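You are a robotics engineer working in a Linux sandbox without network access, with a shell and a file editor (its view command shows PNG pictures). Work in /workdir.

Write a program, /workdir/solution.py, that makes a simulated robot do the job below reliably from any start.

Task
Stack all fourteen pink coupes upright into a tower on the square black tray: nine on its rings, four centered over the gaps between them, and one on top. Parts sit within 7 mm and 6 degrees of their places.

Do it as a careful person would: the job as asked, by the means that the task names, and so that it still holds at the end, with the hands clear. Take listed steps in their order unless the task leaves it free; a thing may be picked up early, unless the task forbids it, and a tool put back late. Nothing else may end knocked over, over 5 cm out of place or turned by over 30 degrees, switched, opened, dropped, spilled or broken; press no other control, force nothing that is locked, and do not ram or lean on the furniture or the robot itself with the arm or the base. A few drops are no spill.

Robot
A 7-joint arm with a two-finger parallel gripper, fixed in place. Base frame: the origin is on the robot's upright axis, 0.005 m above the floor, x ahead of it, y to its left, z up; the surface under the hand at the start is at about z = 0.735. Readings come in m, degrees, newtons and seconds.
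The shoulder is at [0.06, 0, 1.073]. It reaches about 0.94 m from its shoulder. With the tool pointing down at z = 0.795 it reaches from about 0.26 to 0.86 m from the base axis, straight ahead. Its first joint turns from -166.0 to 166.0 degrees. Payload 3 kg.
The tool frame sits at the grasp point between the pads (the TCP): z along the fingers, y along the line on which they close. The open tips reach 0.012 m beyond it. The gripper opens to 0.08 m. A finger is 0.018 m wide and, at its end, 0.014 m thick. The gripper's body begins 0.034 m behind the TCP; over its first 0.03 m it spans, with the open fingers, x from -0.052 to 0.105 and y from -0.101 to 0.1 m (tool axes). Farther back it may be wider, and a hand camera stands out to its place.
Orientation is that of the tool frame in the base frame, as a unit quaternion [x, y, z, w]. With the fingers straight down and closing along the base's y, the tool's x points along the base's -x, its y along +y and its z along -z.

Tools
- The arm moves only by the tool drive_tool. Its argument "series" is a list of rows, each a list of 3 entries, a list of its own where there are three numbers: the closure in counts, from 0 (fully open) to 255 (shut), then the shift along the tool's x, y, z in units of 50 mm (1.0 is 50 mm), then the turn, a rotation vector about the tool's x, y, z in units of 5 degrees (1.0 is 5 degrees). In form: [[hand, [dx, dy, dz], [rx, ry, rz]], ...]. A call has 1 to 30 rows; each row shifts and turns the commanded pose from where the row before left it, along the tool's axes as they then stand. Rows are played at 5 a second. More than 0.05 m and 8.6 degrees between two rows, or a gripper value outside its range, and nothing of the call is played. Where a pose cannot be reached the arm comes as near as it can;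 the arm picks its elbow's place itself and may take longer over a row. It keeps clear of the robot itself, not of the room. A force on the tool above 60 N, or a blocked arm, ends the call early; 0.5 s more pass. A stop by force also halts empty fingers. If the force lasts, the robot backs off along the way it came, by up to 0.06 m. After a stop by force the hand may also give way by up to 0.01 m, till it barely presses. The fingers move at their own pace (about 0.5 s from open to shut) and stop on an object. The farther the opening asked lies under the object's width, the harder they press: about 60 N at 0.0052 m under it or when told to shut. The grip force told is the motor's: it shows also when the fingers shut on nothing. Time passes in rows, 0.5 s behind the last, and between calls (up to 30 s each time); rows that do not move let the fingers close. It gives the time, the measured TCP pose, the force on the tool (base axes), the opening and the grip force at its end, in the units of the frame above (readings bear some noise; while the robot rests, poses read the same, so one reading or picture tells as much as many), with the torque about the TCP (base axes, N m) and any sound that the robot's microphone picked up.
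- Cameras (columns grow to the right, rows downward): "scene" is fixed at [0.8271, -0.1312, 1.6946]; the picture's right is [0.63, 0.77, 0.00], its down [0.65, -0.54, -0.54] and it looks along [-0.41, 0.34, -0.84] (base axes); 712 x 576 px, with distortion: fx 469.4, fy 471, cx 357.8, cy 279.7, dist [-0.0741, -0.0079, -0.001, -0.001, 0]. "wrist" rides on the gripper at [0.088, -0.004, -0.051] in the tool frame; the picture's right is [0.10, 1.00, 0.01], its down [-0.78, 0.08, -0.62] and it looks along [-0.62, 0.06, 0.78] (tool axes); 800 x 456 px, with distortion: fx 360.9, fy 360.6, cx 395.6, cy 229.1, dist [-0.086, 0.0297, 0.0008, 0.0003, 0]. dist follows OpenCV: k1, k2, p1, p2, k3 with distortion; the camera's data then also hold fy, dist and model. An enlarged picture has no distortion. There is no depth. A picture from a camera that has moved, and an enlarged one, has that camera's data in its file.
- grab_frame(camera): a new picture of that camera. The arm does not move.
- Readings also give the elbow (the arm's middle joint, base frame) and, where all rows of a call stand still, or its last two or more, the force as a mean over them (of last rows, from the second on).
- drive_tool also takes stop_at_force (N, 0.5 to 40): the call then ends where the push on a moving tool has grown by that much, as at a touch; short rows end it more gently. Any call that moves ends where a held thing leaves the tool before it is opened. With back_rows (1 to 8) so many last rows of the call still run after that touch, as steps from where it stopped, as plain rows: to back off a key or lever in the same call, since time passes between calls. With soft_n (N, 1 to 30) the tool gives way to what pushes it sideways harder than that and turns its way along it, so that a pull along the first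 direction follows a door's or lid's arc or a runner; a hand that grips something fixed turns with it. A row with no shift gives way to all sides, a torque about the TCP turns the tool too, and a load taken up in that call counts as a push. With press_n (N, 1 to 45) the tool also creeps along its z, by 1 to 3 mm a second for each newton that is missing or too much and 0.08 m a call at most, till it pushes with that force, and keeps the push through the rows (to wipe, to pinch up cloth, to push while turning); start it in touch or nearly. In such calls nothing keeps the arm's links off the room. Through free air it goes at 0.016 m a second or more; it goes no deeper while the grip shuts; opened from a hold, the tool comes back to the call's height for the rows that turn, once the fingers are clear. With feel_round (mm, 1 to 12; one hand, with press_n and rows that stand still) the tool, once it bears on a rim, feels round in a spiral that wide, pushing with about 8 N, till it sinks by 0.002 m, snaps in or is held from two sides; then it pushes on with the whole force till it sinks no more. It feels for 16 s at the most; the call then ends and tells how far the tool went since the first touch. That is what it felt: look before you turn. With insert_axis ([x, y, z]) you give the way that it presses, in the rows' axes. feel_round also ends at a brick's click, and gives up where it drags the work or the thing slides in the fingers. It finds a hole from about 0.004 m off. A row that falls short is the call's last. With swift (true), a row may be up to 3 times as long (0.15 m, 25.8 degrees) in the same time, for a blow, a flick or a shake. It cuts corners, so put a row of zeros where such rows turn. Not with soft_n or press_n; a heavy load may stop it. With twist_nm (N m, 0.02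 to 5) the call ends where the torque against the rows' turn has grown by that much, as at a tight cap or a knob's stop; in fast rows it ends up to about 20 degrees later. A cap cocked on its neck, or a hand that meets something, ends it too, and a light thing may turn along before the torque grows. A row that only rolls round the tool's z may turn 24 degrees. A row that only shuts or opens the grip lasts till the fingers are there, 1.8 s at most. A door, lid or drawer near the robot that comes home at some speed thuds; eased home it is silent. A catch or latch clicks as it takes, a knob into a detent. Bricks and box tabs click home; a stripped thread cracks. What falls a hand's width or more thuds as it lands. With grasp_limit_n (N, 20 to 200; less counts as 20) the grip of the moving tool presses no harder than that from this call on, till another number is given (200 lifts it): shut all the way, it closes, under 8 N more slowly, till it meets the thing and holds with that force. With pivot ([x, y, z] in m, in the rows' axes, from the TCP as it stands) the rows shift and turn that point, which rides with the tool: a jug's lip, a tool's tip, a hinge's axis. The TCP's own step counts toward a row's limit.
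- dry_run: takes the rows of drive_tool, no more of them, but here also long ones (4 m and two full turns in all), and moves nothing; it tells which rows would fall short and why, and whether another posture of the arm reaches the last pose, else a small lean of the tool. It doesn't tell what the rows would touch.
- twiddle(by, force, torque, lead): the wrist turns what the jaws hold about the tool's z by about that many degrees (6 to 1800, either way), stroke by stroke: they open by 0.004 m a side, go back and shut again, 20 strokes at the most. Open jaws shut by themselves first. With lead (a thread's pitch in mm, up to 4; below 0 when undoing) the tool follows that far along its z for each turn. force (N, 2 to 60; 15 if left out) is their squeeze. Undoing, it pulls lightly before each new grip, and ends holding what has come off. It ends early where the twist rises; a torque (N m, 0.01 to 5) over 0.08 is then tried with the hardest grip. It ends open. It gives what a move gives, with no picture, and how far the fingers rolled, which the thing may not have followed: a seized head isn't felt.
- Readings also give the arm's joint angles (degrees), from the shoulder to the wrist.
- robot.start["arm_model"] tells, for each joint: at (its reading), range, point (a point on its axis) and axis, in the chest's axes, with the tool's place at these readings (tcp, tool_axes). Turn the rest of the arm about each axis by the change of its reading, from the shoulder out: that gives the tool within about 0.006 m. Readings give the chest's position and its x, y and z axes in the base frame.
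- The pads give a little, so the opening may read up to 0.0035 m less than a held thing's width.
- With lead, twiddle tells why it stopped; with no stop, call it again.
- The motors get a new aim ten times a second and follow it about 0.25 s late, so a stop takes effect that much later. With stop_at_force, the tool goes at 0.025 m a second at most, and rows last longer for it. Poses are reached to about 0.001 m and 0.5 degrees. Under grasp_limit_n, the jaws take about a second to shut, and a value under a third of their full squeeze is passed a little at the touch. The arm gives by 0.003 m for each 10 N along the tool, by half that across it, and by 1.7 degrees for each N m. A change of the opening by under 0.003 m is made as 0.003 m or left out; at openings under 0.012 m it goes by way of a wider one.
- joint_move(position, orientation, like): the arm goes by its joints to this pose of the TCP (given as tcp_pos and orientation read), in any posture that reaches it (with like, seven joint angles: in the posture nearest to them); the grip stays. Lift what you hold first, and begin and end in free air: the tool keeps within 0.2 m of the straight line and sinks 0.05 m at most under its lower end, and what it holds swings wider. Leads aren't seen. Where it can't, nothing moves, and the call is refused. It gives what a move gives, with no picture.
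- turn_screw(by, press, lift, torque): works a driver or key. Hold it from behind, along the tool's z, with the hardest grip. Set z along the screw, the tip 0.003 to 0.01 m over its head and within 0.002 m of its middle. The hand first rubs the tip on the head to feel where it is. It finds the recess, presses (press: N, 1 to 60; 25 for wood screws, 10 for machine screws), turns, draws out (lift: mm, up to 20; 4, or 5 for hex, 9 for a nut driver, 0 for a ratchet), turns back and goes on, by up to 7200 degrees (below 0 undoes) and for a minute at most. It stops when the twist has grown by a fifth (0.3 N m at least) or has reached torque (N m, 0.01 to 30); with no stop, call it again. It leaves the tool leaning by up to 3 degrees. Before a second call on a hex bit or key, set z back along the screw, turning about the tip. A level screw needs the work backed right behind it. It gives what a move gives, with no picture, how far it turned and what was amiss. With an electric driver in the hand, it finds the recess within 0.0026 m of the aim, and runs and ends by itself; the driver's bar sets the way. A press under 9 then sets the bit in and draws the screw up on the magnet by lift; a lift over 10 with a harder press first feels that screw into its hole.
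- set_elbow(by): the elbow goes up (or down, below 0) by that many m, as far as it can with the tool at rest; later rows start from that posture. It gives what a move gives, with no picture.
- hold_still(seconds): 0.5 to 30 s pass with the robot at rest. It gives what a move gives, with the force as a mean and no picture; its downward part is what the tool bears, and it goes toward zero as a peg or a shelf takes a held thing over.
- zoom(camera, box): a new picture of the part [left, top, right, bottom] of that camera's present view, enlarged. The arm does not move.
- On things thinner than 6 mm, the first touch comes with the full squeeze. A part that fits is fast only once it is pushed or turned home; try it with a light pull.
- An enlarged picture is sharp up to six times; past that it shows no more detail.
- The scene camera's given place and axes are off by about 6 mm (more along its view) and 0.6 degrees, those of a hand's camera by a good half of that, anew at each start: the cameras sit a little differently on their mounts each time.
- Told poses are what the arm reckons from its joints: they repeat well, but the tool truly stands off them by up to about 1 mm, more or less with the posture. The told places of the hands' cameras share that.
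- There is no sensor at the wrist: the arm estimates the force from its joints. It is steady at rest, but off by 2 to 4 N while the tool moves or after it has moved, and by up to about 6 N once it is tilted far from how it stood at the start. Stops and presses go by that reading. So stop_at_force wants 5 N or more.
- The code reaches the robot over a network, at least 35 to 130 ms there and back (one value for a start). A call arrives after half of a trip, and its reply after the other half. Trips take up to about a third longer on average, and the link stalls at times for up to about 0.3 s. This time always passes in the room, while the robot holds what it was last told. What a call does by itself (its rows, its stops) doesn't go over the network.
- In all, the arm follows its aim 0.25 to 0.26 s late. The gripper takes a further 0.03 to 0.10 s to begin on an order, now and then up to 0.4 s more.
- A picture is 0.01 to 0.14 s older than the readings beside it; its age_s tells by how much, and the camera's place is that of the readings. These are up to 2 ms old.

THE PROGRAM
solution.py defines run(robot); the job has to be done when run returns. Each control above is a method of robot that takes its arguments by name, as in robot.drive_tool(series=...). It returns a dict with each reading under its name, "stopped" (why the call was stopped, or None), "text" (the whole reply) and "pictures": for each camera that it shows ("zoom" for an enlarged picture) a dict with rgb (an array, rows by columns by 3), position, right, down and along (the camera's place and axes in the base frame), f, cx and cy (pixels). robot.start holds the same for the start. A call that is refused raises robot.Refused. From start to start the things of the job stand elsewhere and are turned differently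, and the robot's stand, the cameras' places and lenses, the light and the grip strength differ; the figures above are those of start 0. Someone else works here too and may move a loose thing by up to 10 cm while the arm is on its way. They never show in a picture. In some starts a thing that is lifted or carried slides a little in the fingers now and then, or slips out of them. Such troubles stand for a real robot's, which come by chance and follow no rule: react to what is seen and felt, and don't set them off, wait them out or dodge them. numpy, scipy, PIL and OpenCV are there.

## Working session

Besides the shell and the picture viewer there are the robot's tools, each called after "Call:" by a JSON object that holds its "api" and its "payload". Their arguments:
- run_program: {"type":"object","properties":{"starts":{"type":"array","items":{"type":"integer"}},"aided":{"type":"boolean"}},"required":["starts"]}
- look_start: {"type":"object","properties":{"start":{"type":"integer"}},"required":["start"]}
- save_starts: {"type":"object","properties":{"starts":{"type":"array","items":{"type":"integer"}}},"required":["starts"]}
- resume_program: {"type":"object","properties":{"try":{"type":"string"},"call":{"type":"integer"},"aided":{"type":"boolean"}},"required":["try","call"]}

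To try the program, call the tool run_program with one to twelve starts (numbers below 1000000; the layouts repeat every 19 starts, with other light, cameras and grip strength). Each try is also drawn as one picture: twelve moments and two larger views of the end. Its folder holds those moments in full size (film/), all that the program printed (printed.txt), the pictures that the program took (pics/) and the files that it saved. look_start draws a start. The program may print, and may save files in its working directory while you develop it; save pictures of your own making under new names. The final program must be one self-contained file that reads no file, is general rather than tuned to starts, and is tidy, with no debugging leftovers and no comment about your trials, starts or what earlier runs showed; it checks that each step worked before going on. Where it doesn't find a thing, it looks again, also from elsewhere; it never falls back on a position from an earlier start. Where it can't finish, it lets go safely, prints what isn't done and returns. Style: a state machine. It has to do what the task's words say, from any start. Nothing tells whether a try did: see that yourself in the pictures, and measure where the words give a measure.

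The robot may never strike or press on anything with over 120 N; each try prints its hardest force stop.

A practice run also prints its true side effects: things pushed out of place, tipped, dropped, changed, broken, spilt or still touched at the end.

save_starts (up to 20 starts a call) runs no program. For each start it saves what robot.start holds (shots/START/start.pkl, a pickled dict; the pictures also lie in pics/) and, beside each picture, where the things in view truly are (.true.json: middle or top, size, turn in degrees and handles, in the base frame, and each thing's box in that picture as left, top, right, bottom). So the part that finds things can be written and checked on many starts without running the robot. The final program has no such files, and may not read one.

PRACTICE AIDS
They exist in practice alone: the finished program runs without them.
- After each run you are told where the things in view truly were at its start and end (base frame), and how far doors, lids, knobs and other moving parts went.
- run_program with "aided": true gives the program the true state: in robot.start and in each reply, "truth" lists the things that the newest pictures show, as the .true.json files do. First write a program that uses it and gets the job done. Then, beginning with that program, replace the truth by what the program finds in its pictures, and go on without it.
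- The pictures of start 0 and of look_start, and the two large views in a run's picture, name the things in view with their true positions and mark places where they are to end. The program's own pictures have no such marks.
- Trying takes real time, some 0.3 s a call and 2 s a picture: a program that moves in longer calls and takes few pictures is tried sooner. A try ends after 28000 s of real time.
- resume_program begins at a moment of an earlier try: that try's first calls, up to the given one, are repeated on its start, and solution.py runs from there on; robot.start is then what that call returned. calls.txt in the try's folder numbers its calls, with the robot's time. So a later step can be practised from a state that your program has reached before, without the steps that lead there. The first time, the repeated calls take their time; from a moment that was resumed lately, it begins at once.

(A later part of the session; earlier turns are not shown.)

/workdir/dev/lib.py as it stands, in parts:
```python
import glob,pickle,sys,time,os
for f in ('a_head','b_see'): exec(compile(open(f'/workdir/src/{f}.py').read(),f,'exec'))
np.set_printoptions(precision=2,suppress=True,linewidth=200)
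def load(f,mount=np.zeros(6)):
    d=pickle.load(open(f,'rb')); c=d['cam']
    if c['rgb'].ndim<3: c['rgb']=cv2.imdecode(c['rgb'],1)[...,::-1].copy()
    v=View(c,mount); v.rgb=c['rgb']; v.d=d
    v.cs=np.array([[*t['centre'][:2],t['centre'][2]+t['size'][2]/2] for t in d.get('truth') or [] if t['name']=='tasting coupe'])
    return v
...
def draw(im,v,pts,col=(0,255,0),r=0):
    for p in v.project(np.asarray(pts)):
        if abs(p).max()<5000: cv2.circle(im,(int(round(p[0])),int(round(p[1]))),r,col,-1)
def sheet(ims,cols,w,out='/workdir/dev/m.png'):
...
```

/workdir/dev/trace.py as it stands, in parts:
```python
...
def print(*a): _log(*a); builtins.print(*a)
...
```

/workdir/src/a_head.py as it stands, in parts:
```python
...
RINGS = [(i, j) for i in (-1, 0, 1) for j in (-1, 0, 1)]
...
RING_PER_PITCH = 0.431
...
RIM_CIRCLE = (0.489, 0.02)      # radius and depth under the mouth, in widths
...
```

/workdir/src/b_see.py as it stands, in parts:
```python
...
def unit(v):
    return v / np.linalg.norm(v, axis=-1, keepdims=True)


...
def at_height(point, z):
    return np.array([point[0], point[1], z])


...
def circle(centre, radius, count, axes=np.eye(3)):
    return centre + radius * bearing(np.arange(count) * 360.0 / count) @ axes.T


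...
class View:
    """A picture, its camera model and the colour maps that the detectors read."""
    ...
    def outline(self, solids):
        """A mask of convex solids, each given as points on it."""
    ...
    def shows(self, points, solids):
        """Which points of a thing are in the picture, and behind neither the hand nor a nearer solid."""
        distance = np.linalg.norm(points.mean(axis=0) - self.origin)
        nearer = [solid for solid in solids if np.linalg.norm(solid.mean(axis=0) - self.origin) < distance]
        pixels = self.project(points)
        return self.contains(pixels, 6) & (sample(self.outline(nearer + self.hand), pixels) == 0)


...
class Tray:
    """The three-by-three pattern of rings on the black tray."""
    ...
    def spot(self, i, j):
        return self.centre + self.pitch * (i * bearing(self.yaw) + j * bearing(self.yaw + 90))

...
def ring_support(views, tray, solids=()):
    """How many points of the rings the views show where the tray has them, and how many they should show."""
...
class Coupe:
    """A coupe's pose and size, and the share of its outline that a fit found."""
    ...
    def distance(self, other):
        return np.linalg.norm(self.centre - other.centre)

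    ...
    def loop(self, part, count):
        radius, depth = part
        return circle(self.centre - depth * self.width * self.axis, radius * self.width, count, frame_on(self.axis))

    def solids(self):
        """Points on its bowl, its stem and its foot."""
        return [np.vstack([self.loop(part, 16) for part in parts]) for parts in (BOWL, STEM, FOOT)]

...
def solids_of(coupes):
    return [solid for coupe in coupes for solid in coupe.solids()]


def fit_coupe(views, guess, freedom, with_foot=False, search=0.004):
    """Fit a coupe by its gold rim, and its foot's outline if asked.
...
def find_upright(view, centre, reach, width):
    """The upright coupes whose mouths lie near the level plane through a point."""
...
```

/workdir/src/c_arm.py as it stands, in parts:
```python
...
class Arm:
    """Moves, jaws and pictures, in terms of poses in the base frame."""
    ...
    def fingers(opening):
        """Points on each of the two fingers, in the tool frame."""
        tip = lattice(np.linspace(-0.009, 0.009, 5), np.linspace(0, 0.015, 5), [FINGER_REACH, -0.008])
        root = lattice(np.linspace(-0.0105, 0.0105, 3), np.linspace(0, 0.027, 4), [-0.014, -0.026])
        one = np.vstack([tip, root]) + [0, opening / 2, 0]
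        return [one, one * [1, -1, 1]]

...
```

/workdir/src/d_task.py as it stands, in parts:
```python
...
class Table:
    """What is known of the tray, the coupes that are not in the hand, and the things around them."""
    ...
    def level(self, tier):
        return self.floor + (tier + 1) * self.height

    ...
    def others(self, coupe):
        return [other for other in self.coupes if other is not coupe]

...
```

Call:
{"api": "run_program", "payload": {"starts": [40]}}

```text
start 40: the program ran to its end; ended at 687 s after 435 calls; force stops 0; side effects: none; picture: runs/009_start40/film.png
truly, at the start (base frame, m): square drip tray middle [0.48, 0.321, 0.749], turned -66.0 degrees; tasting coupe middle [0.173, 0.723, 0.785], turned 38.0 degrees; tasting coupe middle [0.124, 0.655, 0.785], turned -127.0 degrees; tasting coupe middle [0.194, 0.636, 0.785], turned 172.0 degrees; tasting coupe middle [0.155, 0.576, 0.785], turned 59.0 degrees; tasting coupe middle [0.228, 0.558, 0.785], turned -48.0 degrees; tasting coupe middle [0.196, 0.459, 0.785], turned -39.0 degrees; tasting coupe middle [0.268, 0.487, 0.785], turned 88.0 degrees; tasting coupe middle [0.612, 0.198, 0.785], turned -174.0 degrees; tasting coupe middle [0.572, 0.105, 0.785], turned -139.0 degrees; tasting coupe middle [0.638, 0.131, 0.785], turned -53.0 degrees; tasting coupe middle [0.608, 0.025, 0.785], turned 11.0 degrees; tasting coupe middle [0.706, 0.036, 0.785], turned 144.0 degrees; tasting coupe middle [0.648, -0.055, 0.785], turned -168.0 degrees; tasting coupe middle [0.723, -0.05, 0.785], turned 42.0 degrees; serving tray middle [0.64, 0.063, 0.749], turned -63.0 degrees
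truly, at the end (base frame, m): square drip tray middle [0.48, 0.322, 0.749], turned -66.0 degrees; tasting coupe middle [0.479, 0.321, 0.934], turned 38.0 degrees; tasting coupe middle [0.465, 0.281, 0.859], turned -92.0 degrees; tasting coupe middle [0.521, 0.306, 0.859], turned -108.0 degrees; tasting coupe middle [0.495, 0.362, 0.859], turned 69.0 degrees; tasting coupe middle [0.399, 0.353, 0.785], turned 107.0 degrees; tasting coupe middle [0.425, 0.298, 0.785], turned -40.0 degrees; tasting coupe middle [0.48, 0.322, 0.785], turned 161.0 degrees; tasting coupe middle [0.534, 0.346, 0.785], turned -140.0 degrees; tasting coupe middle [0.455, 0.377, 0.785], turned -12.0 degrees; tasting coupe middle [0.511, 0.401, 0.785], turned 11.0 degrees; tasting coupe middle [0.559, 0.291, 0.785], turned 89.0 degrees; tasting coupe middle [0.44, 0.336, 0.859], turned 63.0 degrees; serving tray middle [0.64, 0.063, 0.749], turned -63.0 degrees; push pop stand middle [0.826, 0.101, 0.784], turned -57.0 degrees
The tower stands.
{'FIND': 2, 'CALI': 2, 'SURV': 11, 'CHOO': 15, 'APPR': 14, 'GRAS': 14, 'CARR': 21, 'SET_': 21, 'RELE': 14, 'RECO': 7, 'FINI': 1}
```

View /workdir/runs/009_start40/film.png

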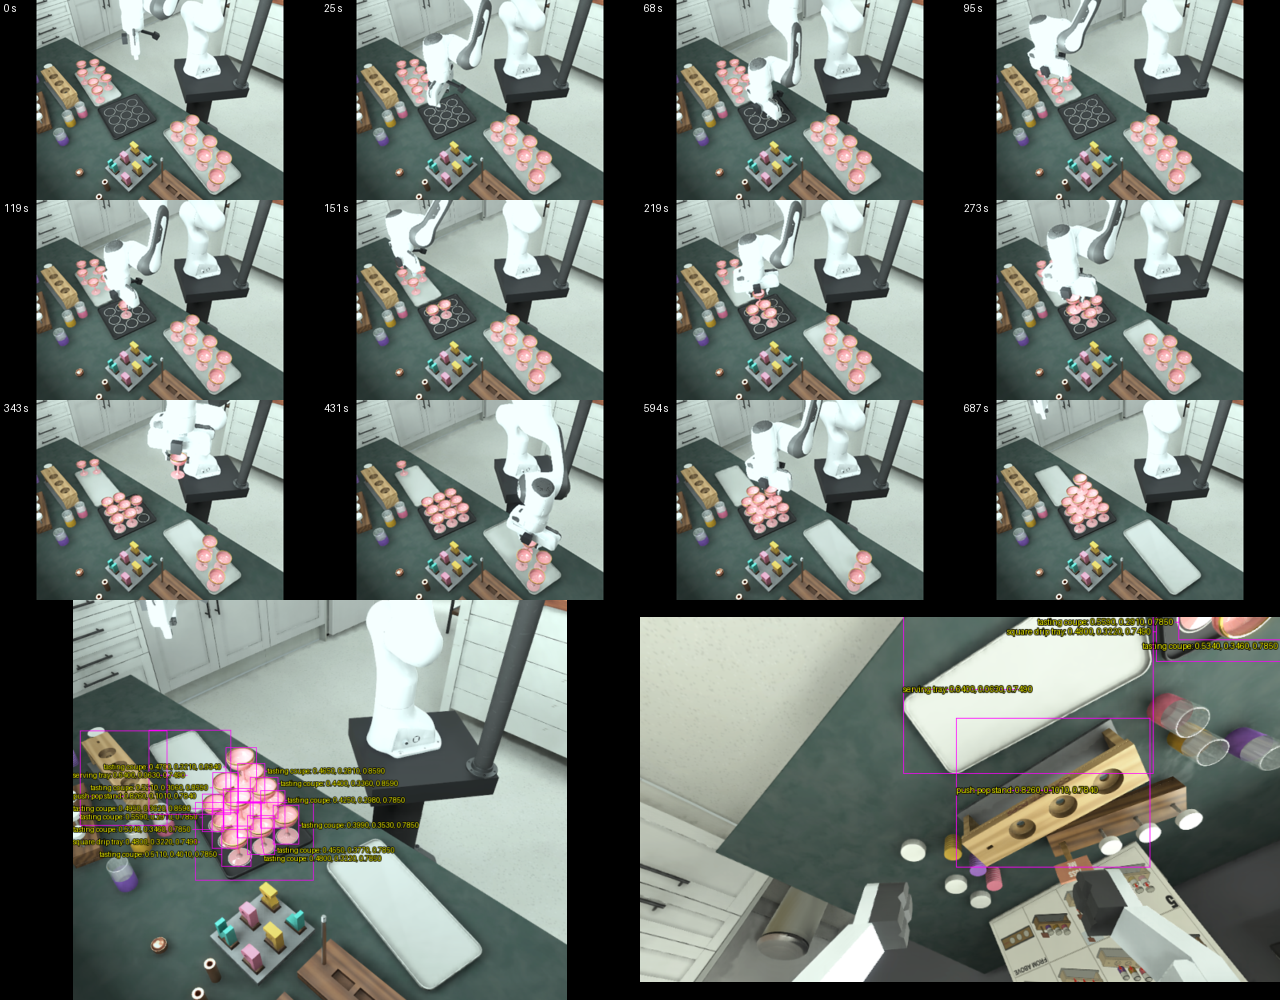

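```bash
cd /workdir/runs/009_start40; ls | grep -v pkl; ls film; grep -v ' pic' log.txt | cut -c1-200 | head -130
```

```text
calls.txt
film
film.png
log.txt
pics
printed.txt
solution.py
00_0s.png
01_25s.png
02_68s.png
03_95s.png
04_119s.png
05_151s.png
06_219s.png
07_273s.png
08_343s.png
09_431s.png
10_594s.png
11_687s.png
FIND_TRAY
  #1 drive t1 [ 405.7  184.  1040.2] F [-0.7, 1.1, -1.4] op 0.0799 0.0 q [ 28 -25   0 150   0  56  28] 
CALIBRATE
  #3 drive t5 [ 396.4  240.8 1070.3] F [-2.0, -2.2, 0.1] op 0.0799 0.1 q [ 36 -17   0 135   0  72  -1] 
  #5 drive t9 [384.6 402.6 989.8] F [0.0, 0.1, 0.9] op 0.0799 0.0 q [ 36   1  15 131   0  49  93] 
  #7 drive t13 [492.8 321.4 990.9] F [-3.4, -2.2, -1.8] op 0.0799 0.1 q [ 27  19  11 103  -3  84   2] 
  #9 drive t18 [621.9 154.8 989.7] F [-2.9, 0.5, -0.5] op 0.0799 0.0 q [   2   14   10  111   13   62 -123] 
  CAL [-6.1 -0.8 -5.6 -5.4 -2.1 -0.2] [480.1 321.4 747.1] 23.91 60.56 [(100), (100), (100), (95)]
  #11 drive t21 [480.2 321.8 867.7] F [-0.7, 1.3, 0.3] op 0.0799 0.1 q [ 23  16  14 132  -8  33 -54] 
  #13 drive t25 [480.7 321.6 866.5] F [-0.5, -0.6, -2.8] op 0.0799 0.0 q [ 40  16  -2 132   2  32  59] 
  CAL [-6.4 -1.1 -6.  -6.4 -1.5 -0.9] [480.1 321.4 747.1] 23.96 60.63 [(100), (100), (100), (96), (100), (100)]
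  #15 drive t29 [480.1 322.2 787.4] F [-2.2, -1.8, -1.4] op 0.0196 0.0 q [ 32  27   5 130  -6  23   4] 
  #16 drive t32 [480.4 321.8 768.9] F [-1.6, 1.2, -0.5] op 0.0196 0.1 q [ 32  30   5 129  -7  21   5] stopped in row 15: the force on the tool changed by as much as was asked; the commanded pose now l
  #17 drive t34 [480.1 321.9 818.8] F [-0.9, 0.2, -2.3] op 0.0196 0.0 q [ 31  23   6 131  -6  27   4] 
FIND_TRAY
  #19 drive t36 [ 479.3  320.5 1040.4] F [-1.2, 0.0, 0.3] op 0.0799 0.0 q [ 28  -2   9 125   0  56  -1] 
CALIBRATE
  #21 drive t40 [ 396.5  240.4 1069.8] F [-2.1, 0.3, 2.0] op 0.0799 0.0 q [ 27 -17   8 136   2  71  -2] 
  #23 drive t43 [388.5 400.2 990. ] F [-0.4, -2.3, -0.1] op 0.0799 0.0 q [ 28   1  23 130   0  49  93] 
  #25 drive t47 [489.4 314.5 989.3] F [-5.4, 0.8, -0.3] op 0.0799 0.0 q [ 19  18  19 106  -5  82   3] 
  #27 drive t52 [624.5 148.2 989.8] F [-2.2, -0.8, 0.2] op 0.0799 0.2 q [  -5   15   18  111   10   62 -121] 
  CAL [-6.5 -1.5 -7.6 -7.6 -1.3 -0.3] [480.1 321.3 747.4] 23.93 60.86 [(100), (100), (100), (95)]
  #29 drive t56 [480.2 321.3 867.6] F [-0.2, -0.4, 2.9] op 0.0799 0.1 q [ 14  17  23 132 -12  33 -51] 
  #31 drive t60 [480.6 321.2 867.9] F [-0.4, 0.7, -0.3] op 0.0799 0.0 q [ 32  16   5 132  -2  33  62] 
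  CAL [-6.6 -1.4 -6.3 -7.4 -1.1 -0.9] [480.1 321.4 747.4] 23.97 60.65 [(100), (100), (100), (95), (100), (100)]
  #33 drive t63 [479.8 321.2 786.6] F [-2.8, -0.2, 0.3] op 0.0203 0.0 q [ 26  28  10 130 -12  23   9] 
  #34 drive t68 [480.4 321.5 759.7] F [-0.8, -0.6, 2.2] op 0.0203 0.0 q [ 27  32   9 129 -14  20  10] stopped in row 21: the force on the tool changed by as much as was asked; the commanded pose now l
  #35 drive t70 [479.8 321.4 809.5] F [0.5, -1.1, -0.5] op 0.0203 0.1 q [ 25  24  12 131 -11  26   8] 
  CAL [-6.6 -1.  -6.8 -7.  -1.  -0.9] [480.1 321.3 747.7] 23.97 60.71 [(100), (100), (100), (95), (100), (100), (100)]
SURVEY
  #37 drive t74 [ 201.8  547.7 1118.4] F [-2.3, -1.1, 1.4] op 0.0203 0.1 q [ 40   2  36 110  -1  69   0] 
  #38 joint t75 [ 201.9  547.6 1118.6] F [-3.8, -0.5, 1.2] op 0.0203 0.1 q [ 67   1   8 110   0  69  -1] 
  #40 drive t77 [ 265.8  437.5 1117.3] F [-1.3, 0.4, 1.2] op 0.0203 0.1 q [ 67 -13  -2 126   0  67   0] 
  #42 drive t79 [ 328.3  335.6 1118.5] F [-1.2, -0.8, -0.6] op 0.0203 0.1 q [ 59 -23  -7 135  -3  68   1] 
  #44 drive t81 [ 389.2  242.4 1117.4] F [-1.8, 0.7, -0.1] op 0.0203 0.0 q [ 52 -27 -14 138  -7  68   5] 
  #46 drive t83 [ 458.2  155.8 1117.3] F [-0.6, 0.2, -0.7] op 0.0203 0.1 q [ 44 -24 -20 135  -9  68   7] 
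  #48 drive t85 [ 539.6   69.9 1117.6] F [-2.2, 0.0, 1.2] op 0.0203 0.1 q [ 41 -15 -30 126  -8  67   5] 
  #50 drive t87 [ 626.7  -21.6 1117.9] F [-2.4, -0.2, -0.5] op 0.0203 0.1 q [ 35   2 -38 109   1  69  -2] 
  #51 joint t88 [ 626.6  -21.4 1118.1] F [-0.8, -0.2, 0.0] op 0.0203 0.0 q [ 14   2 -17 109   0  69  -1] 
  TRAY moved False [480.1 321.3 747.7] 24.0 60.71
  STOCK 14 changed True cpu 0.7 [723.1 -50.7 822.9] t0 s1.01|[195.3 459.9 821.3] t0 s1.00|[648.7 -55.6 822.4] t0 s1.00|[154.4 577.3 821. ] t0 s0.99|[123.3 655.5 821.8] t0 s0.98|[706.6  35.8 822.5] t0 
  POSTS cpu 1.2 70 [(16, 86), (16, 88), (16, 90), (16, 92), (34, 66), (34, 68), (36, 68), (36, 70), (42, 4), (44, 0), (44, 2), (46, 0), (48, -2), (48, 0), (50, -4), (50, -2)]
CHOOSE
  next_pick cpu 0.7 ('[612.3 198.1 822.3] t0 s0.75', None, 'merit 8.9 twist 40 lean 0')
APPROACH
  #53 drive t95 [612.5 197.8 897. ] F [-2.1, -2.4, -1.8] op 0.0697 0.0 q [ 22  20  -2 119   1  41 -41] 
  fit [612.4 198.9 820.9] t0 s0.78 d [ 0.2  0.8 -1.4]
  #55 drive t98 [613.4 199.3 840.9] F [-2.4, -0.3, 0.1] op 0.0697 0.1 q [ 22  27  -2 119   2  35 -41] 
  fit [612.3 198.5 822.3] t0 s0.85 d [-0.1 -0.4  1.4]
GRASP
  #57 drive t101 [612.  198.4 817.8] F [-1.5, 0.5, 0.6] op 0.0697 0.0 q [ 21  29  -2 119   2  32 -41] 
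  #58 drive t102 [612.  198.4 817.8] F [-1.6, 0.6, 0.6] op 0.0569 17.0 q [ 21  29  -2 119   2  32 -41] 
CARRY
  destination cpu 0.0 ('[480.1 321.3 822.4] t0 s0.00', (0, 0, 0), 'merit 11.0 twist -2 lean 0')
  #59 drive t105 [479.  320.5 937.4] F [-0.5, 1.8, 0.0] op 0.0569 17.7 q [ 34   7   4 131  -1  42   3] 
SET_DOWN
  HOLD True [-0.4 -0.2 -5.1] [0.4 0.2] 0.90
  #61 drive t106 [479.4 321.5 937.2] F [-0.8, 1.2, -0.5] op 0.0569 16.8 q [ 34   8   4 131  -1  42   3] 
  #62 drive t111 [479.4 321.1 841.9] F [-1.5, -0.2, 0.5] op 0.0569 16.5 q [ 37  19   0 131   0  30   2] 
  HOLD True [ 0.4  0.3 -5.3] [0.5 0.2] 0.85
  #64 drive t112 [480.3 320.9 841.9] F [-2.0, 0.2, 0.0] op 0.0569 17.2 q [ 37  19   0 131   0  30   2] 
  #65 drive t116 [480.2 321.3 817.4] F [-1.3, -1.4, 2.4] op 0.0569 17.3 q [ 36  23   1 131   0  27   2] stopped in row 16: the force on the tool changed by as much as was asked; the commanded pose now
RELEASE
  #66 drive t117 [480.2 321.3 817.3] F [-0.9, -1.4, 1.7] op 0.0659 0.1 q [ 36  23   1 131   0  27   2] 
  #67 drive t118 [480.  321.5 836.9] F [-0.7, -0.2, 0.1] op 0.0659 0.1 q [ 36  20   1 131   0  29   2] 
  fit [479.5 321.5 822.1] t1 s0.65 d [-0.7  0.2 -0.2]
  fit [485.1 317.7 839.8] t5 s0.17 d [ 5.  -3.6 -2.5]
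CHOOSE
  next_pick cpu 0.6 ('[572.9 104.5 821.5] t0 s0.93', None, 'merit 8.6 twist 23 lean 0')
APPROACH
  #69 drive t122 [573.5 104.3 896.6] F [-2.1, -2.6, 0.4] op 0.0698 0.1 q [ 20  12  -8 132   3  36 -26] 
  fit [572.8 105.1 821.2] t0 s0.83 d [-0.1  0.5 -0.3]
  #71 drive t126 [573.1 105.8 841.5] F [0.6, -2.2, 0.5] op 0.0698 0.0 q [ 19  19  -7 132   4  29 -27] 
  fit [572.6 104.8 822.4] t0 s0.85 d [-0.2 -0.2  1.2]
GRASP
  #73 drive t129 [572.7 104.8 816.9] F [-1.5, -0.5, 1.2] op 0.0698 0.0 q [ 19  22  -7 132   5  25 -27] 
  #74 drive t130 [572.6 104.7 817.1] F [-1.5, 1.2, 0.0] op 0.0571 18.2 q [ 19  22  -7 132   5  25 -27] 
CARRY
  destination cpu 0.0 ('[535.6 346.  822.4] t0 s0.00', (1, 0, 0), 'merit 11.0 twist -1 lean 0')
  #75 drive t133 [536.2 345.6 938.2] F [-0.1, -0.5, -1.1] op 0.0571 17.7 q [ 36  16   0 118   1  46   1] 
SET_DOWN
  HOLD True [ 1.  -0.2 -6.1] [ 0.1 -0.4] 0.90
  #77 drive t134 [536.7 346.7 938.3] F [0.0, 0.0, -1.4] op 0.0571 17.2 q [ 37  16  -1 118  -1  46   2] 
  #78 drive t139 [536.2 347.3 840.2] F [-2.0, 0.3, 0.1] op 0.0571 17.8 q [ 36  27   0 119  -1  35   2] 
  HOLD True [ 0.4 -0.1 -5.9] [ 0.7 -0.5] 0.80
  #80 drive t140 [536.  346.3 840.2] F [0.2, -0.6, 0.1] op 0.0571 16.6 q [ 36  27   0 118  -1  35   1] 
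  #81 drive t144 [535.5 346.5 816.6] F [-0.1, -0.1, 0.2] op 0.0571 17.2 q [ 36  30   0 118  -1  33   2] stopped in row 14: the force on the tool changed by as much as was asked; the commanded pose now
RELEASE
  #82 drive t145 [535.5 346.5 816.6] F [-0.1, -0.1, 0.1] op 0.0661 0.0 q [ 36  30   0 118  -1  33   2] 
  #83 drive t147 [535.4 345.5 836.6] F [0.7, 0.4, -3.6] op 0.0661 0.1 q [ 36  27   0 118  -1  35   2] 
  fit [534.3 345.9 821.7] t0 s0.65 d [-1.2 -0.1 -0.6]
  fit [544.1 348.  832.4] t3 s0.25 d [  8.5   2.  -10. ]
CHOOSE
  next_pick cpu 0.6 ('[639.7 131.  821.7] t0 s0.93', None, 'merit 8.5 twist 22 lean 0')
APPROACH
  #85 drive t151 [639.2 131.5 896.4] F [-0.8, -0.5, 0.2] op 0.07 0.0 q [ 18  21  -5 118   3  41 -24] 
  fit [639.2 130.8 821.9] t0 s0.78 d [-0.5 -0.1  0.2]
  #87 drive t154 [639.6 132.  842. ] F [0.5, -0.1, -0.2] op 0.07 0.2 q [ 18  27  -5 118   4  35 -25] 
  fit [638.7 130.9 822.3] t1 s0.78 d [-0.5  0.1  0.4]
GRASP
  #89 drive t157 [638.2 130.4 817.7] F [0.1, 0.0, 1.3] op 0.07 0.1 q [ 19  30  -6 118   5  32 -25] 
  #90 drive t158 [638.2 130.5 817.5] F [0.2, 0.1, 1.3] op 0.0571 16.8 q [ 19  30  -6 118   5  32 -25] 
CARRY
  destination cpu 0.0 ('[455.5 376.8 822.4] t0 s0.00', (0, 1, 0), 'merit 10.5 twist 31 lean 0')
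  #91 drive t162 [454.5 376.6 937.6] F [-1.2, -0.6, -1.0] op 0.0571 15.9 q [ 34  10  10 127  -2  43 -30] 
SET_DOWN
  HOLD True [ 0.4 -0.3 -6.1] [ 0.5 -0.2] 0.88
  #93 drive t163 [455.2 377.  937.6] F [-2.1, 0.2, -1.2] op 0.0571 17.2 q [ 34  10  10 127  -3  43 -29] 
  #94 drive t168 [456.2 378.3 841.4] F [-0.6, -0.4, 0.6] op 0.0571 16.8 q [ 35  22   8 127  -7  31 -26] 
  HOLD True [-0.1 -0.2 -6. ] [ 0.5 -0.4] 0.83
  #96 drive t169 [455.7 376.7 841.5] F [-0.9, -0.9, 0.4] op 0.0571 16.9 q [ 35  22   8 128  -8  31 -26] 
  #97 drive t172 [455.4 376.6 817. ] F [-1.6, -2.6, 0.4] op 0.0571 17.2 q [ 37  25   6 127  -7  28 -26] stopped in row 15: the force on the tool changed by as much as was asked; the commanded pose now
RELEASE
  #98 drive t173 [455.4 376.5 817. ] F [-1.1, -2.0, -0.6] op 0.0661 0.1 q [ 37  25   6 127  -7  28 -26] 
  #99 drive t175 [455.  376.9 837.1] F [-2.7, 0.5, -2.6] op 0.0661 0.0 q [ 36  22   7 128  -6  31 -27] 
  fit [455.  375.6 823.2] t2 s0.71 d [-0.4 -1.2  0.9]
  fit [455.9 385.5 839.8] t8 s0.22 d [ 0.4  8.6 -2.6]
CHOOSE
  next_pick cpu 0.6 ('[267.6 487.  821.9] t0 s0.84', None, 'merit 8.1 twist -12 lean 0')
APPROACH
  #101 drive t179 [267.7 486.8 896.9] F [-1.1, -0.8, 1.0] op 0.07 0.1 q [ 49  13  17 131  -6  37  16] 
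  fit [267.6 487.2 822.3] t0 s0.78 d [0.1 0.2 0.4]
  #103 drive t182 [268.4 486.9 841.8] F [-1.7, -2.2, 0.6] op 0.07 0.0 q [ 51  20  15 131 -11  30  20] 
  fit [267.4 486.7 822.7] t0 s0.87 d [-0.2 -0.5  0.3]
GRASP
  #105 drive t185 [266.9 486.5 817. ] F [-1.3, 0.8, -0.3] op 0.07 0.0 q [ 52  24  14 131 -13  27  21] 
  #106 drive t187 [267.  486.4 817.1] F [-1.4, 0.9, -0.3] op 0.0576 17.6 q [ 52  24  14 131 -13  26  21] 
CARRY
  destination cpu 0.0 ('[504.8 265.9 822.4] t0 s0.00', (0, -1, 0), 'merit 10.5 twist 44 lean 0')
  #107 drive t190 [505.5 266.4 937.8] F [-0.9, 0.2, -1.6] op 0.0576 17.5 q [ 26   6   5 133  -1  41 -44] 
```

```bash
cd /workdir/runs/009_start40; grep -v ' pic' log.txt | grep -B4 '^RECOVER' | cut -c1-150; grep -n -B4 CONTRA log.txt | grep pic; du -sh .
```

```text
SET_DOWN
  HOLD True [-0.3  0.1 -6.2] [ 0.4 -0.1] 0.81
  #109 drive t192 [505.2 265.5 937.8] F [-0.7, 0.7, -1.7] op 0.0576 17.3 q [ 26   6   5 133  -1  41 -44] 
  #110 drive t194 [504.6 265.9 912.6] F [-2.2, -0.7, 0.0] op 0.0576 17.7 q [ 26   9   5 133  -2  38 -43] stopped in row 7: the force on the tool chang
RECOVER
--
  #193 drive t332 [400.9 351.7 937.9] F [0.1, -0.1, 0.4] op 0.0567 17.4 q [ 42   2   4 138   1  40  65] 
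  #194 drive t337 [401.6 351.7 842.3] F [-2.0, -1.0, 2.4] op 0.0567 17.3 q [ 45  15   0 139   1  27  65] 
  HOLD True [ 1.8 -0.1 -6. ] [ 0.4 -0.1] 0.84
  CONTRADICTED
RECOVER
--
  #256 drive t435 [495.1 360.5 937.2] F [-1.6, -2.1, 0.2] op 0.0554 17.5 q [ 48  13  -8 123   3  44   3] 
SET_DOWN
  HOLD True [-0.3  0.2 -5. ] [ 0.7 -0.1] 0.83
  CONTRADICTED
RECOVER
--
  #288 drive t481 [519.4 303.8 995.4] F [-2.6, 0.7, 0.3] op 0.0556 17.2 q [ 42   6  -9 124   1  51 -42] 
SET_DOWN
  HOLD True [-0.  -0.1 -5.1] [ 0.7 -0.4] 0.86
  CONTRADICTED
RECOVER
--
  #304 drive t501 [520.1 305.9 998.2] F [-1.6, 0.1, 0.0] op 0.0556 17.8 q [ 36   5  -2 123  -1  51 -60] 
SET_DOWN
  HOLD True [-0.  -0.1 -5.4] [ 0.8 -0.4] 0.79
  CONTRADICTED
RECOVER
--
  #320 drive t521 [520.9 306.1 997.8] F [-2.3, -3.1, -2.3] op 0.0556 17.1 q [ 35   6  -1 122   1  53  58] 
SET_DOWN
  HOLD True [ 0.2 -0.  -5.1] [ 0.7 -0.4] 0.92
  CONTRADICTED
RECOVER
--
  #352 drive t570 [440.7 337.5 996.8] F [-2.7, -2.1, -0.7] op 0.0565 17.3 q [ 44  -1  -3 132   0  50   7] 
SET_DOWN
  HOLD True [-0.5  0.2 -4. ] [ 0.7 -0.1] 0.83
  CONTRADICTED
RECOVER
325-  #195 pic
427-  #257 pic
482-  #289 pic
507-  #305 pic
532-  #321 pic
587-  #353 pic
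84M	.
```

```bash
cd /workdir/dev && sed -i "s/for f in ('a_head','b_see')/for f in ('a_head','b_see','c_arm','d_task')/" lib.py && cat >> lib.py <<'EOF'
def rd(run): return glob.glob(f'/workdir/runs/*_start{run}')[-1] if isinstance(run,int) else run
def shot(run,n):
    run=rd(run); d=pickle.load(open(f'{run}/v{n:03d}.pkl','rb')); c=d['cam']
    c['rgb']=cv2.imread(f"{run}/pics/{n:03d}_{d['camera']}.png")[...,::-1].copy()
    hold=d['hold'] and Coupe(*d['hold'])
    hand=[s@d['R'].T+d['p'] for s in Arm.fingers(d['opening'])+(hold.solids() if hold else [])]
    v=View(c,d['mount'],hand) if d['camera']=='wrist' else View(c); v.rgb=c['rgb']; v.d=d; v.n=n; v.hold=hold; v.target=d['target'] and Coupe(*d['target'])
    if d['tray']:
        v.table=Table(Tray(*d['tray'])); v.table.coupes=[Coupe(*c) for c in d['coupes']]
    return v
def shots(run,*states):
    run=rd(run)
    return [int(os.path.basename(f)[1:-4]) for f in sorted(glob.glob(run+'/v*.pkl'),key=lambda f:(len(f),f)) if not states or pickle.load(open(f,'rb'))['state'] in states]
EOF
cat > t8.py <<'EOF'
from lib import *
ims=[]
for n in (195,257,289,321,353,305):
    v=shot(40,n); t=v.table; im=v.rgb.copy(); point=v.target.centre
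    print(n,ring_support([v],t.tray,solids_of(t.coupes)))
    m=v.outline(v.hand); im[cv2.Canny(m*255,50,100)>0]=(0,255,255)
    for c in t.coupes:
        L=c.loop(RIM_CIRCLE,36); sh=v.shows(L,solids_of(t.others(c))); draw(im,v,L[sh],r=1) if sh.any() else 0
        f=fit_coupe([v],c,2)
        if sh.mean()>.7: print('  ',sh.mean().round(2),round(f.share,2),round(f.distance(c)*1000,1),round(unit(v.origin-c.centre)[2],2))
    for ring in RINGS:
        L=circle(t.tray.spot(*ring),RING_PER_PITCH*t.tray.pitch,36); sh=v.shows(L,solids_of(t.coupes)); draw(im,v,L[sh],(0,0,255),1) if sh.any() else 0
    print('  new',[(round(s.share,2),round(min(s.distance(c) for c in t.coupes)*1000,1)) for s in find_upright(v,at_height(point,t.level(0)),.14,t.width)])
    ims.append(im)
sheet(ims[:4],2,800)
EOF
python3 t8.py
```

```text
[ WARN:0@0.260] global loadsave.cpp:275 findDecoder imread_('/workdir/runs/009_start40/pics/195_wrist.png'): can't open/read file: check file path/integrity
Traceback (most recent call last):
  File "/workdir/dev/t8.py", line 4, in <module>
    v=shot(40,n); t=v.table; im=v.rgb.copy(); point=v.target.centre
  File "/workdir/dev/lib.py", line 26, in shot
    c['rgb']=cv2.imread(f"{run}/pics/{n:03d}_{d['camera']}.png")[...,::-1].copy()
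             ~~~~~~~~~~~~~~~~~~~~~~~~~~~~~~~~~~~~~~~~~~~~~~~~~~~^^^^^^^^^^
TypeError: 'NoneType' object is not subscriptable
```

View /workdir/dev/m.png

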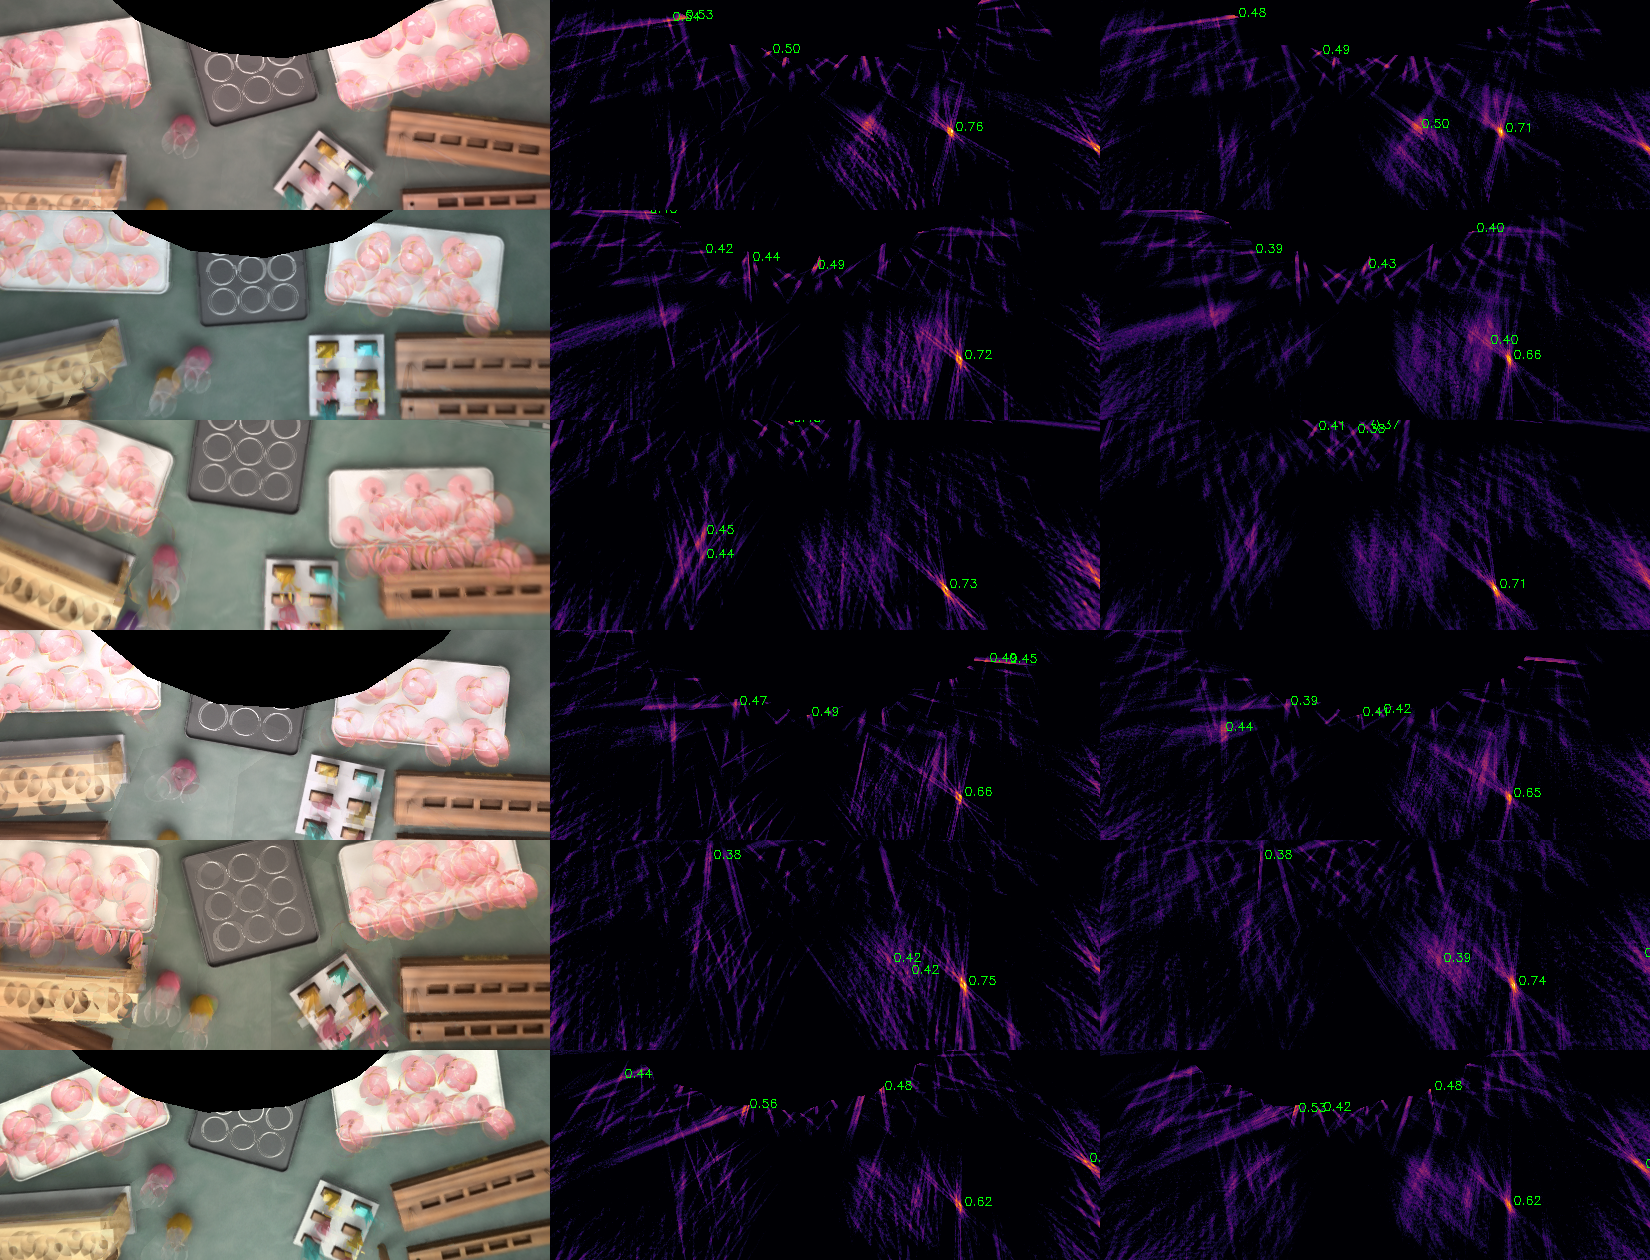

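```bash
cd /workdir/runs/009_start40; ls pics | grep png | tr '\n' ' ' | cut -c1-900; echo; ls pics | wc -l; ls v*.pkl | tr '\n' ' ' | cut -c1-500; ls v*.pkl | wc -l; sed -n '1,8p;193,197p' calls.txt | cut -c1-150; ls pics | tail -4
```

```text
000_scene.png 000_wrist.png 002_scene.png 004_wrist.png 007_wrist.png 009_wrist.png 012_wrist.png 014_wrist.png 017_wrist.png 022_wrist.png 024_scene.png 026_wrist.png 029_wrist.png 031_wrist.png 034_wrist.png 036_wrist.png 039_wrist.png 044_wrist.png 048_wrist.png 050_wrist.png 053_wrist.png 055_wrist.png 057_wrist.png 060_wrist.png 063_wrist.png 066_wrist.png 068_wrist.png 073_wrist.png 077_wrist.png 084_wrist.png 086_wrist.png 089_wrist.png 094_wrist.png 097_wrist.png 103_wrist.png 106_wrist.png 108_wrist.png 113_wrist.png 116_wrist.png 122_wrist.png 124_wrist.png 127_wrist.png 131_wrist.png 136_wrist.png 138_wrist.png 140_wrist.png 142_wrist.png 145_wrist.png 147_wrist.png 149_wrist.png 151_wrist.png 155_wrist.png 160_wrist.png 163_wrist.png 165_wrist.png 169_wrist.png 173_wrist.png 176_wrist.png 181_wrist.png 183_wrist.png 185_wrist.png 190_wrist.png 193_wrist.png 198_wrist.png 201_

346
v002.pkl v004.pkl v006.pkl v008.pkl v010.pkl v012.pkl v014.pkl v018.pkl v020.pkl v022.pkl v024.pkl v026.pkl v028.pkl v030.pkl v032.pkl v036.pkl v039.pkl v041.pkl v043.pkl v045.pkl v047.pkl v049.pkl v052.pkl v054.pkl v056.pkl v060.pkl v063.pkl v068.pkl v070.pkl v072.pkl v076.pkl v079.pkl v084.pkl v086.pkl v088.pkl v092.pkl v095.pkl v100.pkl v102.pkl v104.pkl v108.pkl v112.pkl v114.pkl v116.pkl v118.pkl v120.pkl v122.pkl v124.pkl v126.pkl v129.pkl v134.pkl v136.pkl v138.pkl v142.pkl v145.pkl v148.
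171
1 1.2 s drive_tool
2 1.2 s grab_frame
3 5.4 s drive_tool
4 5.4 s grab_frame
5 8.9 s drive_tool
6 9.0 s grab_frame
7 12.9 s drive_tool
8 13.0 s grab_frame
193 331.9 s drive_tool
194 336.9 s drive_tool
195 336.9 s grab_frame
196 341.4 s drive_tool
197 341.4 s grab_frame
478_wrist.json
478_wrist.png
480_wrist.json
480_wrist.png
```

```bash
cd /workdir/dev && python3 - <<'EOF'
s=open('lib.py').read()
s=s.replace('''    c['rgb']=cv2.imread(f"{run}/pics/{n:03d}_{d['camera']}.png")[...,::-1].copy()''','''    pngs=sorted(glob.glob(run+'/pics/*.png'),key=lambda f:int(os.path.basename(f).split('_')[0]))[2:]
    c['rgb']=cv2.imread(pngs[shots(run).index(n)])[...,::-1].copy()''')
s=s.replace("glob.glob(f'/workdir/runs/*_start{run}')[-1]","sorted(glob.glob(f'/workdir/runs/*_start{run}'))[-1]")
open('lib.py','w').write(s)
EOF
rm m.png; python3 t8.py
```

```text
195 (np.int64(50), np.int64(113))
  new []
257 (np.int64(30), np.int64(75))
   1.0 0.9 0.1 0.89
   1.0 0.62 0.6 0.91
   1.0 0.71 0.3 0.79
   1.0 0.71 0.1 0.95
  new [(np.float64(0.9), np.float64(0.3)), (np.float64(0.69), np.float64(0.4)), (np.float64(0.71), np.float64(0.3)), (np.float64(0.62), np.float64(1.2)), (np.float64(0.74), np.float64(1.3))]
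289 (np.int64(24), np.int64(79))
   1.0 0.86 1.0 0.9
   1.0 0.65 0.2 0.97
   1.0 0.92 0.9 0.8
   1.0 0.6 0.9 0.92
   1.0 0.58 0.3 0.9
  new [(np.float64(0.86), np.float64(1.5)), (np.float64(0.65), np.float64(0.3)), (np.float64(0.92), np.float64(0.9)), (np.float64(0.58), np.float64(0.5)), (np.float64(0.64), np.float64(1.0)), (np.float64(0.58), np.float64(0.9))]
321 (np.int64(10), np.int64(45))
   1.0 0.85 0.7 0.92
   1.0 0.69 0.5 0.93
   1.0 0.85 1.5 0.92
   0.92 0.65 0.3 0.98
  new [(np.float64(0.85), np.float64(3.1)), (np.float64(0.85), np.float64(0.7)), (np.float64(0.65), np.float64(0.4)), (np.float64(0.69), np.float64(1.6))]
353 (np.int64(25), np.int64(82))
   1.0 0.92 0.6 0.94
   1.0 0.88 0.5 0.97
   1.0 0.75 0.3 0.86
   1.0 0.69 0.8 0.95
   0.89 0.43 0.2 0.89
   1.0 0.62 1.7 0.71
  new [(np.float64(0.86), np.float64(1.3)), (np.float64(0.92), np.float64(0.7)), (np.float64(0.74), np.float64(3.0)), (np.float64(0.69), np.float64(0.9))]
305 (np.int64(20), np.int64(81))
   0.78 0.8 0.6 0.93
   1.0 0.69 1.6 0.97
   1.0 0.88 1.1 0.86
   1.0 0.94 0.7 0.77
   1.0 0.6 0.5 0.95
   0.83 0.62 0.1 0.89
  new [(np.float64(0.88), np.float64(1.5)), (np.float64(0.68), np.float64(2.9)), (np.float64(0.62), np.float64(0.3)), (np.float64(0.93), np.float64(0.8)), (np.float64(0.8), np.float64(0.8)), (np.float64(0.6), np.float64(0.6))]
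```

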